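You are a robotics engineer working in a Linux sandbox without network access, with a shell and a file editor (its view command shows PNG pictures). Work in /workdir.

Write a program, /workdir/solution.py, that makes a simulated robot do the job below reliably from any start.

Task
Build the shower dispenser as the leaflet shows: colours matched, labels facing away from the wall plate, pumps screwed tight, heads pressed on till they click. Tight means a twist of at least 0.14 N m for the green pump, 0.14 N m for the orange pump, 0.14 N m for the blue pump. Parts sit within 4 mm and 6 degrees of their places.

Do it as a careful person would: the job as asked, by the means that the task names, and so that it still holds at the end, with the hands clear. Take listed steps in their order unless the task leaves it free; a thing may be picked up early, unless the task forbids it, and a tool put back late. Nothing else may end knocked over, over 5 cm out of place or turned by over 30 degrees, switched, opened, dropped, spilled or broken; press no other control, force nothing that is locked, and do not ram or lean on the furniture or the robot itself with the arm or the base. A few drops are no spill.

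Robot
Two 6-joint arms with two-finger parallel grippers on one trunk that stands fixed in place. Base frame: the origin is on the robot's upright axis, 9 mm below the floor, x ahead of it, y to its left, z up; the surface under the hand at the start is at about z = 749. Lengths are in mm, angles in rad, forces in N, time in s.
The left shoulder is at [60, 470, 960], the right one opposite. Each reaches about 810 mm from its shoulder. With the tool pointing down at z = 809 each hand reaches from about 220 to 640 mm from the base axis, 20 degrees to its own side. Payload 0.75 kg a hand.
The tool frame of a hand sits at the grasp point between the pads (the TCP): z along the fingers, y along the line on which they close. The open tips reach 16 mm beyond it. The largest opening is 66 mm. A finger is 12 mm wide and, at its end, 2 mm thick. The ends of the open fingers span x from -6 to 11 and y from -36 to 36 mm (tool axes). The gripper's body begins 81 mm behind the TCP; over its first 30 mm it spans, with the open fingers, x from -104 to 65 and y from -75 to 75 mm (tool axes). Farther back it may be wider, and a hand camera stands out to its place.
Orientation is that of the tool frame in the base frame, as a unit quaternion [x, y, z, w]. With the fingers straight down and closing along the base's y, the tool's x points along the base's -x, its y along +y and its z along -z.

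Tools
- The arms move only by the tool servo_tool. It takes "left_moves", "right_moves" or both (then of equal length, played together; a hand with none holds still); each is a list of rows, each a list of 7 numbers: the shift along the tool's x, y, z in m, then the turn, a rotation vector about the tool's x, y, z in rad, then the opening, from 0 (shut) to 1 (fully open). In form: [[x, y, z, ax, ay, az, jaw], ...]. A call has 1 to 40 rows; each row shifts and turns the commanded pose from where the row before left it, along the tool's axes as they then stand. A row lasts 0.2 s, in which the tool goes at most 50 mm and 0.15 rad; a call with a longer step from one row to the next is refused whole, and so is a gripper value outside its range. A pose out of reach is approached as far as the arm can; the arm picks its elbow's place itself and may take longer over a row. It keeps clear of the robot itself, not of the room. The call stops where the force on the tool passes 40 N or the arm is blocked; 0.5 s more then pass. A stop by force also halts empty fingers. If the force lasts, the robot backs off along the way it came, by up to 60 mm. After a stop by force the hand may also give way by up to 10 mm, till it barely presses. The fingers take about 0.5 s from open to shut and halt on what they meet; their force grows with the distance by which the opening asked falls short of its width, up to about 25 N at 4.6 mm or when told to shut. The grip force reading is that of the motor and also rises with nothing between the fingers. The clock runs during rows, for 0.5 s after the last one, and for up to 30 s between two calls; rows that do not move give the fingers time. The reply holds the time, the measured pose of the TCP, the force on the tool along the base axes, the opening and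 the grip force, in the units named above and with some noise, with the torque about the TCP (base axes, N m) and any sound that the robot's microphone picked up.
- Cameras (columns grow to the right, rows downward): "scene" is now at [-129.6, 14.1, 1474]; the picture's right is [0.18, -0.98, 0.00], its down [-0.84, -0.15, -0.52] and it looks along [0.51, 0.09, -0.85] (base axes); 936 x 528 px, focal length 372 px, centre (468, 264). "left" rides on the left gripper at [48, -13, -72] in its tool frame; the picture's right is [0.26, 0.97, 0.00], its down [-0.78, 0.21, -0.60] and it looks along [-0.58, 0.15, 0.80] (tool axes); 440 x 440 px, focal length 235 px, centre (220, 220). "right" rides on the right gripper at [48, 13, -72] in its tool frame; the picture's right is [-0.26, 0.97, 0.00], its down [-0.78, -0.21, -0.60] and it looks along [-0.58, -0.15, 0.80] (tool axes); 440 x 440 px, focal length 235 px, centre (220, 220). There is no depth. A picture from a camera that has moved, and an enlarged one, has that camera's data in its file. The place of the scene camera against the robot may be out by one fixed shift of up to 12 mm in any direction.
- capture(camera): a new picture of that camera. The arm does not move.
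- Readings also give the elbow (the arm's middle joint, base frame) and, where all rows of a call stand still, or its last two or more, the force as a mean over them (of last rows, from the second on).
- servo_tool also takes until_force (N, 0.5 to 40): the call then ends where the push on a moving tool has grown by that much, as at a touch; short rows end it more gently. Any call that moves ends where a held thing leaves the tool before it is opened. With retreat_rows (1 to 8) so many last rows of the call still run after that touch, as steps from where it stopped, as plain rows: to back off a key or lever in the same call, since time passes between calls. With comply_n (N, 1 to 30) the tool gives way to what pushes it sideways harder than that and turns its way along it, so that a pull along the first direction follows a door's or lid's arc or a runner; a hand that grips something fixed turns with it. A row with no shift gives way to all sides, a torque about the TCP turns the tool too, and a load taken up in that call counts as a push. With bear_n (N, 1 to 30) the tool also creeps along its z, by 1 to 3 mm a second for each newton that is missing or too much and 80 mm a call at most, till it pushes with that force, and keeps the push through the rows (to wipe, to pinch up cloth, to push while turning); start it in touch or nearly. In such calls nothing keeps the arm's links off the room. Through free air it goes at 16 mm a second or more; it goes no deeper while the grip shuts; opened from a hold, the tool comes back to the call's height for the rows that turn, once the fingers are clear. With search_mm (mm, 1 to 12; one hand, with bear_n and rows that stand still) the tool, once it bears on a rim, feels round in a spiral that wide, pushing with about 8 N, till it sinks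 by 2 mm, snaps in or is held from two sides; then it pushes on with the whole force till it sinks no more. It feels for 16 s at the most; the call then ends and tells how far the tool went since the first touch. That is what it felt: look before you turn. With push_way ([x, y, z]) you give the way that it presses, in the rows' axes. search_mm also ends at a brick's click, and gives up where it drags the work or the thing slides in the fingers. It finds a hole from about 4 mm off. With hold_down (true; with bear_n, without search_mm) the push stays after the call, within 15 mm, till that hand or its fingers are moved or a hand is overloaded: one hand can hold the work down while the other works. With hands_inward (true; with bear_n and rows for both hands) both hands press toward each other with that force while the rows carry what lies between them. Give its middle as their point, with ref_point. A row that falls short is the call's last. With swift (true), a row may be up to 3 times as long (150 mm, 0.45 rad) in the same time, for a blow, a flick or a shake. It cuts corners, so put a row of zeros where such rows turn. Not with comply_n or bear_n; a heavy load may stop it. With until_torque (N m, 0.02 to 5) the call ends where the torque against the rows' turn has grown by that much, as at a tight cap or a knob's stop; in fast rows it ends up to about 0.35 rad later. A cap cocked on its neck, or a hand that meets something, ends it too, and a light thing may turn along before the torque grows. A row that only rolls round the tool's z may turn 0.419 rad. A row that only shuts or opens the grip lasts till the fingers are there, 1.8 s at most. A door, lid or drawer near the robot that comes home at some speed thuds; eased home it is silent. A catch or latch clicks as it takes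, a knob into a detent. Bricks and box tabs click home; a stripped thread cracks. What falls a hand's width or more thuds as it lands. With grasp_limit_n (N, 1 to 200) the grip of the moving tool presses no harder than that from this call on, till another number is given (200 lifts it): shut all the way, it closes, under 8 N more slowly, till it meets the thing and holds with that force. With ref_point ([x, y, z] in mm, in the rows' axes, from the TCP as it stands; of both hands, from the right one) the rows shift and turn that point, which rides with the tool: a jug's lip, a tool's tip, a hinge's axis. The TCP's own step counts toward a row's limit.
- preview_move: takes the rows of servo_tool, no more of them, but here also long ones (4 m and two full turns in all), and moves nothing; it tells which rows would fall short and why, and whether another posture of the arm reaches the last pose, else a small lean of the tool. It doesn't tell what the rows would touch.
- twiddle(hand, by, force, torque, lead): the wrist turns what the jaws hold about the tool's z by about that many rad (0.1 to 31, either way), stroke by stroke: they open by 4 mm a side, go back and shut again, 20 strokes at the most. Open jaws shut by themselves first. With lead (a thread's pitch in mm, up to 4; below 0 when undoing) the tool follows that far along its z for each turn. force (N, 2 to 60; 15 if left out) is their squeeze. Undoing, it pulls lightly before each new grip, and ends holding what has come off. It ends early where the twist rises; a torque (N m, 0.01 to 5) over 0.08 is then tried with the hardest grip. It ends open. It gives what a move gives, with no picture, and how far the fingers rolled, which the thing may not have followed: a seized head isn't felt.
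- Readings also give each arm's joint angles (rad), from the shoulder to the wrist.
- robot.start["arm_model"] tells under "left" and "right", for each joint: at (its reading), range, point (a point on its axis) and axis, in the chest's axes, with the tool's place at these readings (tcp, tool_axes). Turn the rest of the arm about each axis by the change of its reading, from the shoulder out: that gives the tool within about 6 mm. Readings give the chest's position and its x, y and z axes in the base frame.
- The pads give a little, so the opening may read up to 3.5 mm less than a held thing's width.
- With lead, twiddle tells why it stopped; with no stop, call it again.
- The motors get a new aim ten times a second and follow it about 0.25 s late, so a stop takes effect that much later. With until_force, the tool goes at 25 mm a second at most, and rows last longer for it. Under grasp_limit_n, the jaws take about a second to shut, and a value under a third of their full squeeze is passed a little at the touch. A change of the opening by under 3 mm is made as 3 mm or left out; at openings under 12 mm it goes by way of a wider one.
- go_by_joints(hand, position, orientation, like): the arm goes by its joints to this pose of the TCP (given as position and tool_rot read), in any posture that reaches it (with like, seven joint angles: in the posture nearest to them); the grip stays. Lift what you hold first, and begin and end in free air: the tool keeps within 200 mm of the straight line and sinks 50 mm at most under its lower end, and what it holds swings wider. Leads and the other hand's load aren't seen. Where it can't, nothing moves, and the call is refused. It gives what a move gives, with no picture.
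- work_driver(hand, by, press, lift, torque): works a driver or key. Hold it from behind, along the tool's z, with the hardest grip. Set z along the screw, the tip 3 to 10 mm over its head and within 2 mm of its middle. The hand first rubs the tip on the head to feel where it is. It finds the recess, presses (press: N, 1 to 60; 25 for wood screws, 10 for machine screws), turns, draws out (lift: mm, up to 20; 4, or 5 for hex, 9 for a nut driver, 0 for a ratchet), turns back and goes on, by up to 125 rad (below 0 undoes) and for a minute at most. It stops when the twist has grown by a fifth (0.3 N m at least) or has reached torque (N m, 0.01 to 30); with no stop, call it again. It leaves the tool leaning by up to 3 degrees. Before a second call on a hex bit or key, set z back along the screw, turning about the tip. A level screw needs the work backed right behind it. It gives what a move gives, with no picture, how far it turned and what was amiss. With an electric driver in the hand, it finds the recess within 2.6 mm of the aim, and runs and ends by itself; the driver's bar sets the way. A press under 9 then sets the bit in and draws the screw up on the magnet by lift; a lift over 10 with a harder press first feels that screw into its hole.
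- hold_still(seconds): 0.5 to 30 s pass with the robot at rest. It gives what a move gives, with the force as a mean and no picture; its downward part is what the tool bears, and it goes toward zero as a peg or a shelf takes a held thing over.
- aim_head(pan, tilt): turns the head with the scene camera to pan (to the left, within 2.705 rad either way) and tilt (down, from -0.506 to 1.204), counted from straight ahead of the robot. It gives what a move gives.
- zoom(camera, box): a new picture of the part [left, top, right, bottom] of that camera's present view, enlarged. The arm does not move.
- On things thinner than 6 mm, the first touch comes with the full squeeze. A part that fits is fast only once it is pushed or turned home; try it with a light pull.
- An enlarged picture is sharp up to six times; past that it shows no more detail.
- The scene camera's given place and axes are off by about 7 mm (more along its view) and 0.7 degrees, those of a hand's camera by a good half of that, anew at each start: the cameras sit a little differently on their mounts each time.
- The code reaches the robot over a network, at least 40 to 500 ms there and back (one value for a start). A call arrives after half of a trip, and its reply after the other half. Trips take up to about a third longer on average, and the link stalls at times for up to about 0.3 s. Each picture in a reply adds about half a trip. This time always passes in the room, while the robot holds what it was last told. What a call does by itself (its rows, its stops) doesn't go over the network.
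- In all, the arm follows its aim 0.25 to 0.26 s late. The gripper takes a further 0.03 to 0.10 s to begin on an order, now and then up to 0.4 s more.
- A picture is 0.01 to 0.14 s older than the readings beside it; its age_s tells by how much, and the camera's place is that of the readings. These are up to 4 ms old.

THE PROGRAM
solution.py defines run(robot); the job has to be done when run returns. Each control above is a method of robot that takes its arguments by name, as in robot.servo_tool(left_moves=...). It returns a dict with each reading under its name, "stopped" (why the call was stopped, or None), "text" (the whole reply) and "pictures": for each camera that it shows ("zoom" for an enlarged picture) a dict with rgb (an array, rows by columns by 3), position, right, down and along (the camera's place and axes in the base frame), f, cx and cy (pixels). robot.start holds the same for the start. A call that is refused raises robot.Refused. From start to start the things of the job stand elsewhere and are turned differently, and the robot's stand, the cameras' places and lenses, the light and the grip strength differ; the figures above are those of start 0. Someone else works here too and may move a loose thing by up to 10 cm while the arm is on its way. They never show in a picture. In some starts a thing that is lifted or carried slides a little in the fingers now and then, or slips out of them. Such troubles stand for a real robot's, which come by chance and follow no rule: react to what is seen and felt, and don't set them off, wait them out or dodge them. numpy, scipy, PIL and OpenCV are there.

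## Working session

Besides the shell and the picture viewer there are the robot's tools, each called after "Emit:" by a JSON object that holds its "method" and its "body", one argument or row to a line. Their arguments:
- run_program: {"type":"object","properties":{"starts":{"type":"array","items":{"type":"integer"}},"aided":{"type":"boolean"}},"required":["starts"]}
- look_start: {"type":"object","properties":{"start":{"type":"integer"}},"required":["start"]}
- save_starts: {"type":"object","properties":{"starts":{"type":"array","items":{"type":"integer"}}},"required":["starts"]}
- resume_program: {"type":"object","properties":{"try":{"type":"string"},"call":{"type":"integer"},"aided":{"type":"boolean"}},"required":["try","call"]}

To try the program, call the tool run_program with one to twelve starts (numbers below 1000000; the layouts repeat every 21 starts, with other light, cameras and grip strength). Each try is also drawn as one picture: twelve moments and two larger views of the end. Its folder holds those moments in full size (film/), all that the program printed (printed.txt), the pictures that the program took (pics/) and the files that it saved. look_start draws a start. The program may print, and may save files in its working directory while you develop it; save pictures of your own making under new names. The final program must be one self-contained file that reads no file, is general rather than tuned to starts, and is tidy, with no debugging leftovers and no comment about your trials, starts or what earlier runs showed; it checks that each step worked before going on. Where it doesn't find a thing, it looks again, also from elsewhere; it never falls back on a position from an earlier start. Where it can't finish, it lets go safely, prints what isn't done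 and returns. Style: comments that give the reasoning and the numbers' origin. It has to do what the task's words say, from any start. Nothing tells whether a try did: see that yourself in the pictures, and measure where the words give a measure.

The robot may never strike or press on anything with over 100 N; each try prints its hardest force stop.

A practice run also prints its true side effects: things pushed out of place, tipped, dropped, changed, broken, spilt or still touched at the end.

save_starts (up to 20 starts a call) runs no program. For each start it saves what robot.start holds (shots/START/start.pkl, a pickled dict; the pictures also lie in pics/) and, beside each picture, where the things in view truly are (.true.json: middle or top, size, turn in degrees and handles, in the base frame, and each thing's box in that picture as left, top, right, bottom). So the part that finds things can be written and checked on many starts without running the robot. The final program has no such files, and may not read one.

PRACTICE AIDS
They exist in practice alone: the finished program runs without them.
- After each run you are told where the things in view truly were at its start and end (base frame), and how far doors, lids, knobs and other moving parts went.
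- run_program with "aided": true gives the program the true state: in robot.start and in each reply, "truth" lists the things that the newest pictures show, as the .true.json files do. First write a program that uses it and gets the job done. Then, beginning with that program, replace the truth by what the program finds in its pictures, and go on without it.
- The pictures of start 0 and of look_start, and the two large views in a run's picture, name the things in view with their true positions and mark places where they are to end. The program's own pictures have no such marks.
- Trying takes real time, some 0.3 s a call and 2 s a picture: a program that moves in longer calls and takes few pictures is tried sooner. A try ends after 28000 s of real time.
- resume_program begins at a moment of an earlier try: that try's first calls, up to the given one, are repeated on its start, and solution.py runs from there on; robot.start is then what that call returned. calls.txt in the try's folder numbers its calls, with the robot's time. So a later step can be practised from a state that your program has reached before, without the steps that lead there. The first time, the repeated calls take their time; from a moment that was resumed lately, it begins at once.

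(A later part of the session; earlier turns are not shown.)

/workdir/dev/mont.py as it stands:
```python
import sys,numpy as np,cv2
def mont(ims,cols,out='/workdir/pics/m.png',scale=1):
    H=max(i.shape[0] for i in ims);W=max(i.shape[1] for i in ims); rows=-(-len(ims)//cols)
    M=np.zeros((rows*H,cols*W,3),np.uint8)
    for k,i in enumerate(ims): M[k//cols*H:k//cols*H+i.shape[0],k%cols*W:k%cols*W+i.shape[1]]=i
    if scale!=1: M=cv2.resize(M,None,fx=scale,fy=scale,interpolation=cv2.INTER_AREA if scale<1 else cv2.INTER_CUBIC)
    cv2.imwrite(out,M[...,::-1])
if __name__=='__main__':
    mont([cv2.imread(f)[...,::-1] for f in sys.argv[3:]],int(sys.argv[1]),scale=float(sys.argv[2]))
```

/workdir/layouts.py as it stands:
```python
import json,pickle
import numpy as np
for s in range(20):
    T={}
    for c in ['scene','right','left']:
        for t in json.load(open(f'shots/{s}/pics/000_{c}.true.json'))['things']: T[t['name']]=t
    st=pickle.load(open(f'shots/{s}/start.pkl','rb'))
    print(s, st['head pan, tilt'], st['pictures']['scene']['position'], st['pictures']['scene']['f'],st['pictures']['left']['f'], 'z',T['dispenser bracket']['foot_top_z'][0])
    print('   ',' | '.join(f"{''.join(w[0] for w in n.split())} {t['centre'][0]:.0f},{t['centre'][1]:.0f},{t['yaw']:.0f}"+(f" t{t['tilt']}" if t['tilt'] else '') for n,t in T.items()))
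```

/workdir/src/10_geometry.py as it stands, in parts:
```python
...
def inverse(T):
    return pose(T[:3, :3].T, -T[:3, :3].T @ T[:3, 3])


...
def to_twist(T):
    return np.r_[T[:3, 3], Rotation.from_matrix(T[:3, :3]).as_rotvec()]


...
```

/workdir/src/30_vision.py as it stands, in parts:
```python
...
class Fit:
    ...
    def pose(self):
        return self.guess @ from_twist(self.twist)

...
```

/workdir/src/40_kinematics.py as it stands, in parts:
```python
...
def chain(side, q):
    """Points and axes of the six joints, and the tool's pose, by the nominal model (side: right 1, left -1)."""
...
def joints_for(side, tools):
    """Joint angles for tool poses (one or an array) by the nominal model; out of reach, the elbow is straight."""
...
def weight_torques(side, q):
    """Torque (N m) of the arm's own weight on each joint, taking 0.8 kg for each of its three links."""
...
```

View /workdir/start0/pics/000_scene.png

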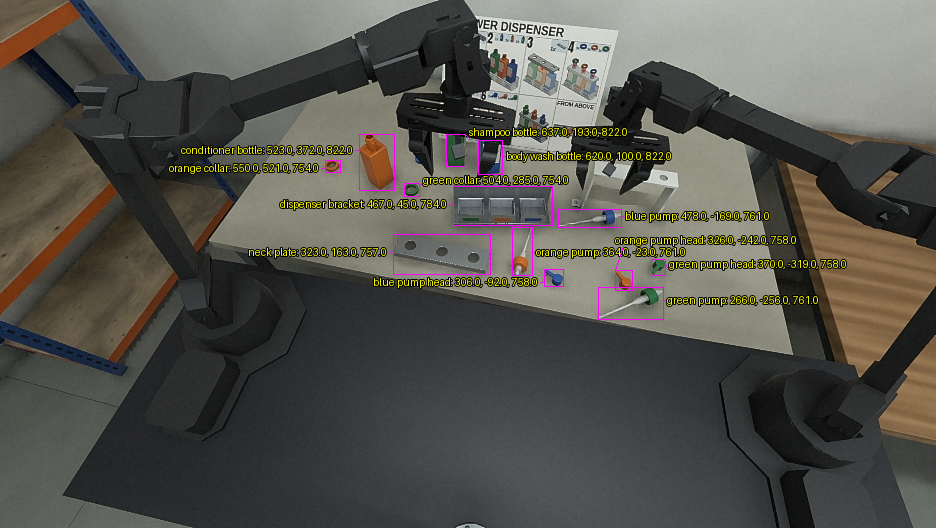

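```bash
cd /workdir && python3 layouts.py | head -330; cat solution.py; cat dev/t6.py
```

```text
0 [0.18, 1.023] [-129.6   14.1 1474. ] 371.5 235.2 z 749.0
    db 467,45,-80 | sb 637,193,9 | gc 504,285,-119 | cb 523,372,148 | oc 550,521,156 | bwb 620,100,-71 | bc 622,287,-38 | np 323,163,-93 | gp 266,-256,-169 t83 | gph 370,-319,-121 | op 364,-23,-8 t82 | oph 326,-242,128 | bp 478,-169,177 t83 | bph 306,-92,150
1 [0.017, 0.81] [-113.     1.5 1492.4] 417.1 235.2 z 741.0
    db 586,-101,116 | sb 566,360,-20 | gc 632,240,-168 | cb 548,80,163 | oc 399,301,-175 | bwb 451,124,-92 | bc 309,330,23 | np 304,81,-86 | gp 375,-308,152 t83 | gph 465,-212,-39 | op 365,-185,-89 t82 | oph 455,-275,73 | bp 330,-366,133 t83 | bph 406,-26,151 | dl 789,-147,-88
2 [-0.045, 0.777] [-111.1   -4.4 1495.5] 358.0 235.2 z 738.0
    db 583,32,-101 | sb 419,307,-10 | gc 247,452,160 | cb 541,396,35 | oc 322,119,164 | bwb 585,225,30 | bc 481,104,-23 | np 449,-84,-108 | gp 395,-123,79 t78 | gph 424,230,155 | op 398,-247,16 t82 | oph 604,-178,-12 | bp 592,-312,97 t82 | bph 402,-356,12
3 [0.007, 0.887] [-1.1800e+02  6.0000e-01  1.4854e+03] 338.3 235.2 z 739.0
    db 416,90,-82 | sb 302,292,-64 | gc 220,137,170 | cb 327,478,151 | oc 211,297,-116 | bwb 562,160,51 | bc 489,379,140 | np 298,-2,-104 | gp 462,-454,178 t83 | gph 375,-193,-145 | op 242,-93,77 t82 | oph 627,-61,90 | bp 290,-104,-151 t94 | bph 399,-306,-169
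4 [-0.464, 1.047] [-138.3  -34.4 1472.1] 372.0 235.2 z 745.0
    db 475,-60,1 | sb 317,155,-155 | gc 505,-179,-7 | cb 406,153,103 | oc 566,38,-86 | bwb 372,57,-108 | bc 493,267,118 | np 367,-225,-129 | gp 411,-592,-169 t83 | gph 323,-520,158 | op 511,-194,-27 t82 | oph 566,-404,65 | bp 320,-536,-69 t94 | bph 501,-245,112 | dl 737,-159,-88
5 [0.07, 0.855] [-116.1    6.3 1488.2] 337.1 235.2 z 732.0
    db 400,127,148 | sb 582,125,141 | gc 598,265,-168 | cb 569,468,-14 | oc 309,450,-38 | bwb 387,565,-153 | bc 388,306,55 | np 420,-124,10 | gp 538,-438,157 t83 | gph 417,-381,25 | op 383,-166,-112 t91 | oph 360,-16,97 | bp 483,-402,126 t82 | bph 554,-336,120
6 [0.113, 1.033] [-129.6    8.8 1473.2] 390.5 235.2 z 745.0
    db 432,-138,84 | sb 619,394,81 | gc 396,253,-141 | cb 300,318,-113 | oc 571,150,139 | bwb 539,53,176 | bc 527,-74,174 | np 292,74,85 | gp 344,-174,137 t83 | gph 385,-324,13 | op 459,-463,-47 t83 | oph 407,-461,91 | bp 633,-337,157 t82 | bph 383,68,95
7 [-0.372, 0.949] [-128.3  -30.7 1479.9] 318.1 235.2 z 736.0
    db 450,-45,-89 | sb 508,161,-53 | gc 423,128,-14 | cb 483,272,104 | bwb 584,-87,-90 | bc 354,245,107 | np 308,49,91 | gp 577,-371,-133 t82 | gph 366,-341,45 | op 304,-384,1 t82 | oph 260,-148,162 | bp 266,-69,-147 t83 | bph 581,-198,14
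8 [-0.349, 1.007] [-131.7  -27.4 1475.3] 418.2 235.2 z 741.0
    db 553,-83,104 | sb 593,234,-6 | gc 412,137,-20 | cb 341,225,-8 | oc 418,335,-57 | bwb 558,89,-165 | bc 646,385,-7 | np 333,-12,113 | gph 532,-278,-99 | op 326,-256,-58 t82 | oph 390,-544,-32 | bp 385,-378,-175 t82 | bph 554,-521,70
9 [-0.164, 1.04] [-130.8  -12.7 1472.6] 433.3 235.2 z 742.0
    db 505,-20,180 | sb 561,394,97 | gc 388,54,-160 | cb 333,325,124 | oc 606,146,-30 | bwb 519,181,-1 | bc 556,247,4 | np 287,123,95 | gp 454,-568,29 t82 | gph 441,-213,-25 | op 280,-170,-156 t82 | oph 311,-511,-38 | bp 304,-394,177 t83 | bph 424,-418,-16 | dl 786,-24,-87
10 [-0.382, 0.84] [-121.5  -34.4 1489.7] 343.0 235.2 z 739.0
    db 521,-9,95 | sb 400,151,-11 | gc 317,305,167 | cb 349,54,67 | oc 574,252,-3 | bwb 428,-76,161 | bc 445,238,145 | np 328,-253,-172 | gp 386,-411,162 t83 | gph 295,-367,145 | op 306,-542,-81 t82 | oph 422,-595,-94 | bp 590,-264,127 t83 | dl 765,-98,-87
11 [-0.124, 0.791] [-112.5  -11.7 1494.3] 325.5 235.2 z 734.0
    db 462,2,166 | sb 575,156,62 | gc 450,404,-26 | cb 620,275,-9 | oc 450,280,-116 | bwb 397,189,-67 | bc 342,282,-44 | np 276,30,-96 | gp 553,-484,-141 t83 | gph 418,-479,164 | op 391,-222,139 t83 | oph 444,-230,-86 | bp 358,-229,118 t83 | bph 566,-134,18
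12 [-0.141, 0.916] [-121.   -12.3 1482.8] 367.5 235.2 z 748.0
    db 394,-108,67 | sb 391,265,-160 | gc 272,-9,-71 | cb 517,200,155 | oc 601,355,-54 | bwb 431,358,133 | bc 632,267,5 | np 555,-110,82 | gp 516,-198,169 t92 | gph 574,-412,117 | op 316,-469,144 t83 | oph 284,-128,-87 | bp 271,-178,-179 t83 | bph 264,-217,139 t24
13 [-0.099, 0.888] [-118.6   -8.8 1485.2] 401.0 235.2 z 731.0
    db 552,-339,-96 | sb 597,-40,37 | gc 481,-92,-70 | cb 371,232,115 | oc 614,55,-22 | bwb 699,185,-17 | bc 522,362,71 | np 388,-39,-95 | gp 303,-410,-66 t83 | gph 265,-400,-152 | op 383,-256,-68 t82 | oph 651,-455,-126 | bp 280,-309,19 t83 | bph 278,-246,157
14 [-0.168, 0.824] [-115.2  -15.5 1491.1] 414.4 235.2 z 736.0
    db 549,-133,-80 | sb 712,101,-23 | gc 534,96,-74 | cb 599,262,-12 | oc 421,27,-21 | bwb 632,-78,-135 | bc 306,160,-61 | np 396,-140,-78 | gp 672,-182,-83 t82 | gph 588,-318,-153 | op 382,-196,-144 t90 | oph 479,-391,14 | bp 479,-189,15 t77 | bph 436,-293,49
15 [0.007, 0.871] [-1.1680e+02  6.0000e-01  1.4868e+03] 330.6 235.2 z 748.0
    db 482,63,85 | sb 377,192,-12 | gc 586,175,76 | cb 517,290,-49 | oc 597,45,45 | bwb 413,374,135 | bc 601,284,-140 | np 343,21,66 | gp 382,-494,171 t83 | gph 461,-231,14 | op 458,-454,-128 t83 | oph 647,-458,100 | bp 460,-266,-148 t83 | bph 696,-339,13
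16 [0.183, 0.925] [-122.2   15.7 1482. ] 342.9 235.2 z 747.0
    db 576,-26,-91 | sb 625,304,147 | gc 312,368,-86 | cb 432,460,134 | oc 555,367,93 | bwb 315,505,156 | bc 312,286,-70 | np 457,182,-28 | gp 675,-310,44 t82 | gph 599,-396,-103 | op 360,-89,129 t82 | oph 491,-91,0 | bp 681,-378,-53 t83 | bph 412,-72,179
17 [-0.101, 0.888] [-118.5   -9.  1485.3] 414.0 235.2 z 736.0
    db 486,-96,-103 | sb 513,324,175 | gc 382,284,150 | cb 620,340,162 | oc 391,196,-19 | bwb 688,168,159 | bc 507,213,87 | np 400,-10,92 | gp 261,-298,174 t83 | gph 532,-208,86 | op 581,-24,59 t82 | oph 271,-470,44 | bp 267,-156,172 t83 | bph 583,-238,-3
18 [-0.206, 0.932] [-123.   -17.5 1481.6] 342.4 235.2 z 743.0
    db 423,-58,-107 | sb 329,83,-73 | gc 595,-18,-96 | cb 628,296,107 | oc 591,62,20 | bwb 433,145,163 | bc 526,143,-122 | np 307,-107,-96 | gp 458,-574,141 t83 | gph 354,-275,78 | op 475,-119,-131 t82 | oph 287,-273,95 | bp 499,-200,17 t82 | bph 481,-387,-112
19 [-0.14, 0.808] [-113.7  -13.2 1492.6] 327.3 235.2 z 738.0
    db 410,-197,69 | sb 625,-158,-80 | gc 595,24,127 | cb 503,84,13 | oc 494,3,140 | bwb 587,-280,162 | bc 439,349,-161 | np 314,15,75 | gp 256,-190,74 t83 | gph 585,-388,-41 | op 258,-297,-121 t82 | oph 238,-468,17 | bp 357,-406,-127 t82 | bph 485,-442,-44
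import numpy as np, pickle, time
from scipy.spatial.transform import Rotation as Rot
def rz(a):
    c,s=np.cos(a),np.sin(a); return np.array([[c,-s,0],[s,c,0],[0,0,1.]])
def ry(a):
    c,s=np.cos(a),np.sin(a); return np.array([[c,0,s],[0,1.,0],[-s,0,c]])
def rx(a):
    c,s=np.cos(a),np.sin(a); return np.array([[1.,0,0],[0,c,-s],[0,s,c]])
def pose(R=np.eye(3),p=(0,0,0)):
    T=np.eye(4); T[:3,:3]=R; T[:3,3]=p; return T
def inv(T): return pose(T[:3,:3].T,-T[:3,:3].T@T[:3,3])
SG={'left':-1,'right':1}
L1=305.85;A1=0.19596;L2=300.;L3=199.8
LO=np.array([-3.054,-1.815,0.035,-3.054,-1.832,-3.054]);HI=np.array([3.054,1.2217,3.106,3.054,2.199,3.054])
def sh(h): return np.array([60,-470*SG[h],960.])
def fk(h,q):
    s=SG[h]; R=rz(s*q[0]); e=sh(h)+R@ry(q[1]+A1)[:,2]*L1
    R=R@ry(q[1]+q[2]); w=e+R[:,2]*L2
    R=R@rz(s*q[3])@ry(q[4])@rz(s*q[5])
    return pose(R,w+R[:,2]*L3)
def ik(h,T,flip=False):
    s=SG[h]; w=T[:3,3]-T[:3,2]*L3-sh(h); d=np.linalg.norm(w)
    if d>L1+L2-1: return None
    az=np.arctan2(w[1],w[0]); a=np.arccos(w[2]/d)
    b=np.arccos((L1*L1+d*d-L2*L2)/(2*L1*d)); c=np.arccos((d*d-L1*L1-L2*L2)/(2*L1*L2))
    q2=a-b-A1; q3=c+A1
    M=(rz(az)@ry(q2+q3)).T@T[:3,:3]; f=-1 if flip else 1
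    return np.array([s*az,q2,q3,s*np.arctan2(f*M[1,2],f*M[0,2]),f*np.arccos(np.clip(M[2,2],-1,1)),s*np.arctan2(f*M[2,1],-f*M[2,0])])
def read(r,h): return pose(Rot.from_quat(r[h+'_tool_rot']).as_matrix(),r[h+'_position'])
def jr(r,h): return np.delete(r[h+'_joint angles'],2)
def aim(h,p,tilt=0,roll=0,daz=0):
    d=np.array(p)-sh(h); az=np.arctan2(d[1],d[0])+daz
    return pose(rz(az)@ry(np.pi-tilt)@rz(roll),p)
class Rb:
    def __init__(s,robot):
        s.r=robot; s.log=[('start',{},robot.start,{})]; s.cmd={h:read(robot.start,h) for h in SG}; s.jaw={h:1 for h in SG}
    def call(s,n,**k):
        t=time.time()
        try: r=getattr(s.r,n)(**k)
        except s.r.Refused as e:
            print('refused',n,e); return None
        r['wall']=time.time()-t; s.log.append((n,k,r,{h:T.copy() for h,T in s.cmd.items()}))
        if r['stopped']: print('stopped',n,r['stopped'])
        return r
    def gbj(s,h,T):
        s.cmd[h]=T; q=ik(h,T)
        return s.call('go_by_joints',hand=h,position=T[:3,3].tolist(),orientation=Rot.from_matrix(T[:3,:3]).as_quat().tolist(),like=np.insert(q,2,0).tolist())
    def path(s,h,Ts,jaw=None,**k):
        if jaw is not None: s.jaw[h]=jaw
        rows=[]
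        for T in Ts:
            D=inv(s.cmd[h])@T; rows.append([*(D[:3,3]/1000),*Rot.from_matrix(D[:3,:3]).as_rotvec(),s.jaw[h]]); s.cmd[h]=T
        return s.call('servo_tool',**{h+'_moves':np.array(rows).tolist()},**k)
    def mv(s,h,T,jaw=None,**k):
        q0=ik(h,s.cmd[h]); q1=ik(h,T)
        for n in range(1,41):
            Ts=[fk(h,q0+(q1-q0)*i/n) for i in range(n+1)]
            Ds=[inv(a)@b for a,b in zip(Ts,Ts[1:])]
            if all(np.linalg.norm(D[:3,3])<45 and Rot.from_matrix(D[:3,:3]).magnitude()<0.145 for D in Ds): break
        return s.path(h,Ts[1:],jaw,**k)
    def zoom_at(s,cam,pic,p,half):
        d=np.array(p)-pic['position']; z=d@pic['along']; u=pic['cx']+pic['f']*(d@pic['right'])/z; v=pic['cy']+pic['f']*(d@pic['down'])/z
        k=half*pic['f']/z; H,W=pic['rgb'].shape[:2]
        return s.call('zoom',camera=cam,box=[int(max(0,u-k)),int(max(0,v-k)),int(min(W,u+k)),int(min(H,v+k))])
    def save(s): pickle.dump(s.log,open('log.pkl','wb'))
def run(robot):
    R=Rb(robot)
    park={h:aim(h,[300,-SG[h]*640,1060]) for h in SG}
    for h in SG: R.mv(h,park[h])
    R.call('aim_head',pan=0,tilt=0.85)
    r=R.call('capture',camera='scene'); p=r['pictures']['scene']
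    X=np.array([[x,y,z] for x,z in((190,730),(800,1020)) for y in(-680,680)])-p['position']
    Q=X@np.c_[p['right'],p['down'],p['along']]; uv=Q[:,:2]/Q[:,2:]*p['f']+[p['cx'],p['cy']]; lo=uv.min(0);hi=uv.max(0)
    for u in np.linspace(lo[0],hi[0]-312,3):
        for v in np.linspace(lo[1],hi[1]-176,2):
            R.call('zoom',camera='scene',box=[int(u),int(v),int(u)+312,int(v)+176])
    R.save()
from lib import *
ims=[]
for run in sys.argv[1:]:
    L=pickle.load(open(f'runs/{run}/log.pkl','rb')); TR.clear(); t0=time.time()
    S=Sight(Replay(L),Filter()); S.aim_scene_camera(); pic=S.panorama()
    for p in S.parts.values(): S.find(S.scene,pic,p)
    truth={tkey(t):t for e in L for t in e[2].get('truth',[])}
    print(run,'time %.1f'%(time.time()-t0),'table',S.table.pose[2,3].round(1),truth['bracket',METAL]['foot_top_z'][0])
    e0=np.median([terr(p,truth[k]) for k,p in S.parts.items() if p.known and k in truth],0); print('   common',e0)
    for k,p in S.parts.items():
        q=sorted([round(float(a[4].quality),2) for a in TR if a[0]=='find' and a[3] is p],reverse=True)
        e=terr(p,truth[k])-e0 if p.known and k in truth else None
        if e is None or abs(e).max()>5 or q[0]<.7: print('  ',p.name,p.known,e,q[:5],p.pose[:3,3])
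    im=overlay(S,S.scene,pic)
    cv2.polylines(im,[pic.pixels(carry(inverse(S.scene.pose),np.c_[S.table_rim,S.table_rim[:,0]*0+741])).astype(np.int32)],True,(255,255,0))
    cv2.polylines(im,[pic.pixels(carry(inverse(S.scene.pose),np.array([[170,-640,833],[170,640,833]]))).astype(np.int32)],False,(255,0,0))
    ims.append(im)
mont(ims[:2],1,scale=.8)
```

```bash
cd /workdir && df -h . | tail -1; du -sh runs; ls runs/007_start12 runs/007_start12/pics runs/007_start12/film; cat runs/007_start12/calls.txt | cut -c1-200; cat runs/007_start12/pics/*zoom.json | head -30 | tr -d '\n ' | cut -c1-600; echo; cat > dev/t7.py <<'E'
from lib import *
np.set_printoptions(precision=3,suppress=True)
for run in ['006_start1','006_start5','005_start0']:
    L=pickle.load(open(f'runs/{run}/log.pkl','rb'))
    for h,s in (('left',-1),('right',1)):
        D=[];Tq=[];G=[]
        for n,k,r,c in L:
            if n!='servo_tool' or h+'_moves' not in k: continue
            q=np.delete(r[h+'_joint angles'],2); qc=joints_for(s,c[h]); P,A,T=chain(s,q)
            if abs(qc-q).max()>.1: continue
            J=np.c_[np.cross(A,T[:3,3]-P)/1000,A]
            Tq.append(-J@np.r_[r[h+'_ft_force'],r[h+'_wrist_torque']]); D.append(qc-q); G.append(weight_torques(s,q))
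        if len(D)<10: continue
        D,Tq,G=map(np.array,(D,Tq,G)); out=[]
        for j in range(6):
            X=np.c_[D[:,j],G[:,j],np.ones(len(D))]; b=np.linalg.lstsq(X,Tq[:,j],rcond=None)[0]; out.append((b[0],b[1],(Tq[:,j]-X@b).std()/Tq[:,j].std()))
        print(run,h,len(D)); print(np.array(out).T)
print(L[0][2]['truth'][0])
E
python3 dev/t7.py
```

```text
/dev/vda        252G  1.8G   80G   3% /
347M	runs
runs/007_start12:
calls.txt
film
film.png
log.pkl
pics
printed.txt
solution.py

runs/007_start12/film:
00_0s.png
01_0s.png
02_7s.png
03_7s.png
04_7s.png
05_7s.png
06_8s.png
07_8s.png
08_8s.png
09_8s.png
10_9s.png
11_9s.png

runs/007_start12/pics:
000_left.json
000_left.png
000_right.json
000_right.png
000_scene.json
000_scene.png
005_scene.json
005_scene.png
006_zoom.json
006_zoom.png
007_zoom.json
007_zoom.png
008_zoom.json
008_zoom.png
009_zoom.json
009_zoom.png
010_zoom.json
010_zoom.png
011_zoom.json
011_zoom.png
1 4.3 s servo_tool
2 7.0 s servo_tool
3 8.2 s aim_head
4 8.2 s capture
5 8.3 s zoom
6 8.4 s zoom
7 8.5 s zoom
8 8.6 s zoom
9 8.7 s zoom
10 8.8 s zoom
{"position":[-115.5,0.2,1488.8],"right":[0.0016,-1.0,0.0],"down":[-0.7506,-0.0012,-0.6607],"along":[0.6607,0.0011,-0.7506],"f":1102.4,"cx":972.0,"cy":438.0,"age_s":0.016}{"position":[-115.5,0.2,1488.8],"right":[0.0016,-1.0,0.0],"down":[-0.7506,-0.0012,-0.6607],"along":[0.6607,0.0011,-0.7506],"f":1102.4,"cx":972.0,"cy":138.0,"age_s":0.03}{"position":[-115.5,0.2,1488.8],"right":[0.0016,-1.0,0.0],"down":[-0.7506,-0.0012,-0.6607],"along":[0.6607,0.0011,-0.7506],"f":1102.4,"cx":468.0,"cy":438.0,"age_s":0.029}{"position":[-115.5,0.2,1488.8],"right":[0.0016,-1.0,0.0],"down":[-0.7506,-0.0012,-0.6607],

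006_start1 left 185
[[ 16.673  67.207 184.061   5.036  71.237   1.008]
 [  0.      0.144  -2.338  -1.131  -0.47    3.297]
 [  0.98    0.851   0.813   0.945   0.964   0.977]]
006_start1 right 185
[[ 23.865  68.411 233.021   4.66   64.678   1.61 ]
 [  0.      0.175  -1.629  -1.634  -0.683   2.043]
 [  0.976   0.862   0.725   0.939   0.978   0.979]]
006_start5 left 185
[[ 25.281  76.383 146.503   6.233  97.74    0.823]
 [  0.      0.144  -1.711  -1.115   0.259   3.539]
 [  0.97    0.828   0.86    0.933   0.954   0.978]]
006_start5 right 185
[[ 16.487  67.332 118.901   4.07   58.676   0.813]
 [ -0.      0.154  -1.943  -1.1    -0.432   0.367]
 [  0.983   0.834   0.904   0.961   0.976   0.99 ]]
005_start0 left 35
[[  2.561 -24.093 120.089   7.665 -89.071  -0.344]
 [  0.     -0.36   -3.49   -0.771   0.582   0.326]
 [  0.999   0.639   0.817   0.885   0.933   0.995]]
005_start0 right 27
[[   6.809  -61.999  241.449    0.541 -180.733    2.554]
 [   0.      -0.197   -0.045    0.118    3.1      0.374]
 [   0.995    0.579    0.63     0.998    0.802    0.848]]
{'name': 'dispenser bracket', 'centre': [467.0, 45.0, 784.0], 'size': [236.0, 64.0, 70.0], 'yaw': -80.0, 'tilt': 0, 'foot_top_z': [749.0, 819.0]}
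```

```bash
cd /workdir && cat > dev/t8.py <<'E'
from lib import *
np.set_printoptions(precision=3,suppress=True)
L=pickle.load(open(f'runs/005_start0/log.pkl','rb'))
for n,k,r,c in L[:40]:
    if n=='servo_tool':
        print({a:b for a,b in r.items() if a not in('pictures','truth')}); break
E=[]
for n,k,r,c in L:
    if n=='servo_tool':
        for h,s in (('left',-1),('right',1)):
            q=np.delete(r[h+'_joint angles'],2); T=pose(Rotation.from_quat(r[h+'_tool_rot']).as_matrix(),r[h+'_position'])
            E.append(to_twist(inverse(T)@chain(s,q)[2])*[1,1,1,1e3,1e3,1e3])
E=np.array(E); print(E[::2].mean(0),E[::2].std(0),E[1::2].mean(0),E[1::2].std(0))
print([ (n,k.get('camera')) for n,k,r,c in L][:60])
E
python3 dev/t8.py; cat dev/mont.py
```

```text
{'stopped': None, 'text': "t: 21.9\nleft_position: [452.8, 114.4, 935.2]\nleft_tool_rot: [0.945, 0.326, -0.007, -0.012]\nleft_ft_force: [-15.2, 12.2, -1.6]\nleft_wrist_torque: [0.18, 0.03, 0.04]\nleft_opening: 66.0\nleft_gripper_force: 0.2\nleft_joint angles: [0.737, 0.686, 0.0, 0.949, 0.0, 1.534, -1.744]\nleft_elbow: [234.9, 312.0, 1153.9]\nright_position: [251.7, -641.4, 1076.1]\nright_tool_rot: [-0.002, 1.0, 0.004, -0.004]\nright_ft_force: [7.4, -5.5, 5.4]\nright_wrist_torque: [-0.28, -0.16, 0.0]\nright_opening: 66.0\nright_gripper_force: 0.0\nright_joint angles: [-0.728, -0.328, 0.0, 1.857, -0.002, 1.623, -0.733]\nright_elbow: [29.9, -443.1, 1262.8]\nleft joints allow a turn about the tool's z of: [1.222, -4.712]\nchest position: [0.0, -0.0, 960.0]\nchest axes: [[1.0, 0.0, 0.0], [0.0, 1.0, 0.0], [0.0, 0.0, 1.0]]\nhead pan, tilt: [0.0, 0.852]", 't': 21.9, 'left_position': [452.8, 114.4, 935.2], 'left_tool_rot': [0.945, 0.326, -0.007, -0.012], 'left_ft_force': [-15.2, 12.2, -1.6], 'left_wrist_torque': [0.18, 0.03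, 0.04], 'left_opening': 66.0, 'left_gripper_force': 0.2, 'left_joint angles': [0.737, 0.686, 0.0, 0.949, 0.0, 1.534, -1.744], 'left_elbow': [234.9, 312.0, 1153.9], 'right_position': [251.7, -641.4, 1076.1], 'right_tool_rot': [-0.002, 1.0, 0.004, -0.004], 'right_ft_force': [7.4, -5.5, 5.4], 'right_wrist_torque': [-0.28, -0.16, 0.0], 'right_opening': 66.0, 'right_gripper_force': 0.0, 'right_joint angles': [-0.728, -0.328, 0.0, 1.857, -0.002, 1.623, -0.733], 'right_elbow': [29.9, -443.1, 1262.8], "left joints allow a turn about the tool's z of": [1.222, -4.712], 'chest position': [0.0, -0.0, 960.0], 'chest axes': [[1.0, 0.0, 0.0], [0.0, 1.0, 0.0], [0.0, 0.0, 1.0]], 'head pan, tilt': [0.0, 0.852], 'wall': 2.6891074180603027}
[ 0.141  0.027  0.146 -0.029  1.661  0.936] [0.243 0.226 0.256 0.92  1.087 1.201] [ 0.024 -0.019 -0.021  1.272 -0.047  0.114] [0.267 0.222 0.323 1.415 1.049 1.126]
[('start', None), ('go_by_joints', None), ('go_by_joints', None), ('aim_head', None), ('capture', 'scene'), ('zoom', 'scene'), ('zoom', 'scene'), ('zoom', 'scene'), ('zoom', 'scene'), ('zoom', 'scene'), ('zoom', 'scene'), ('zoom', 'scene'), ('zoom', 'scene'), ('zoom', 'scene'), ('zoom', 'scene'), ('zoom', 'scene'), ('zoom', 'scene'), ('zoom', 'scene'), ('zoom', 'scene'), ('zoom', 'scene'), ('servo_tool', None), ('capture', 'left'), ('servo_tool', None), ('capture', 'left'), ('servo_tool', None), ('capture', 'left'), ('servo_tool', None), ('capture', 'left'), ('servo_tool', None), ('capture', 'left'), ('servo_tool', None), ('capture', 'left'), ('servo_tool', None), ('capture', 'left'), ('servo_tool', None), ('capture', 'left'), ('servo_tool', None), ('capture', 'left'), ('servo_tool', None), ('capture', 'left'), ('servo_tool', None), ('capture', 'left'), ('servo_tool', None), ('capture', 'left'),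 ('servo_tool', None), ('capture', 'left'), ('servo_tool', None), ('capture', 'left'), ('servo_tool', None), ('capture', 'left'), ('servo_tool', None), ('capture', 'left'), ('servo_tool', None), ('capture', 'left'), ('servo_tool', None), ('capture', 'left'), ('servo_tool', None), ('capture', 'left'), ('servo_tool', None), ('capture', 'left')]
import sys,numpy as np,cv2
def mont(ims,cols,out='/workdir/pics/m.png',scale=1):
    H=max(i.shape[0] for i in ims);W=max(i.shape[1] for i in ims); rows=-(-len(ims)//cols)
    M=np.zeros((rows*H,cols*W,3),np.uint8)
    for k,i in enumerate(ims): M[k//cols*H:k//cols*H+i.shape[0],k%cols*W:k%cols*W+i.shape[1]]=i
    if scale!=1: M=cv2.resize(M,None,fx=scale,fy=scale,interpolation=cv2.INTER_AREA if scale<1 else cv2.INTER_CUBIC)
    cv2.imwrite(out,M[...,::-1])
if __name__=='__main__':
    mont([cv2.imread(f)[...,::-1] for f in sys.argv[3:]],int(sys.argv[1]),scale=float(sys.argv[2]))
```

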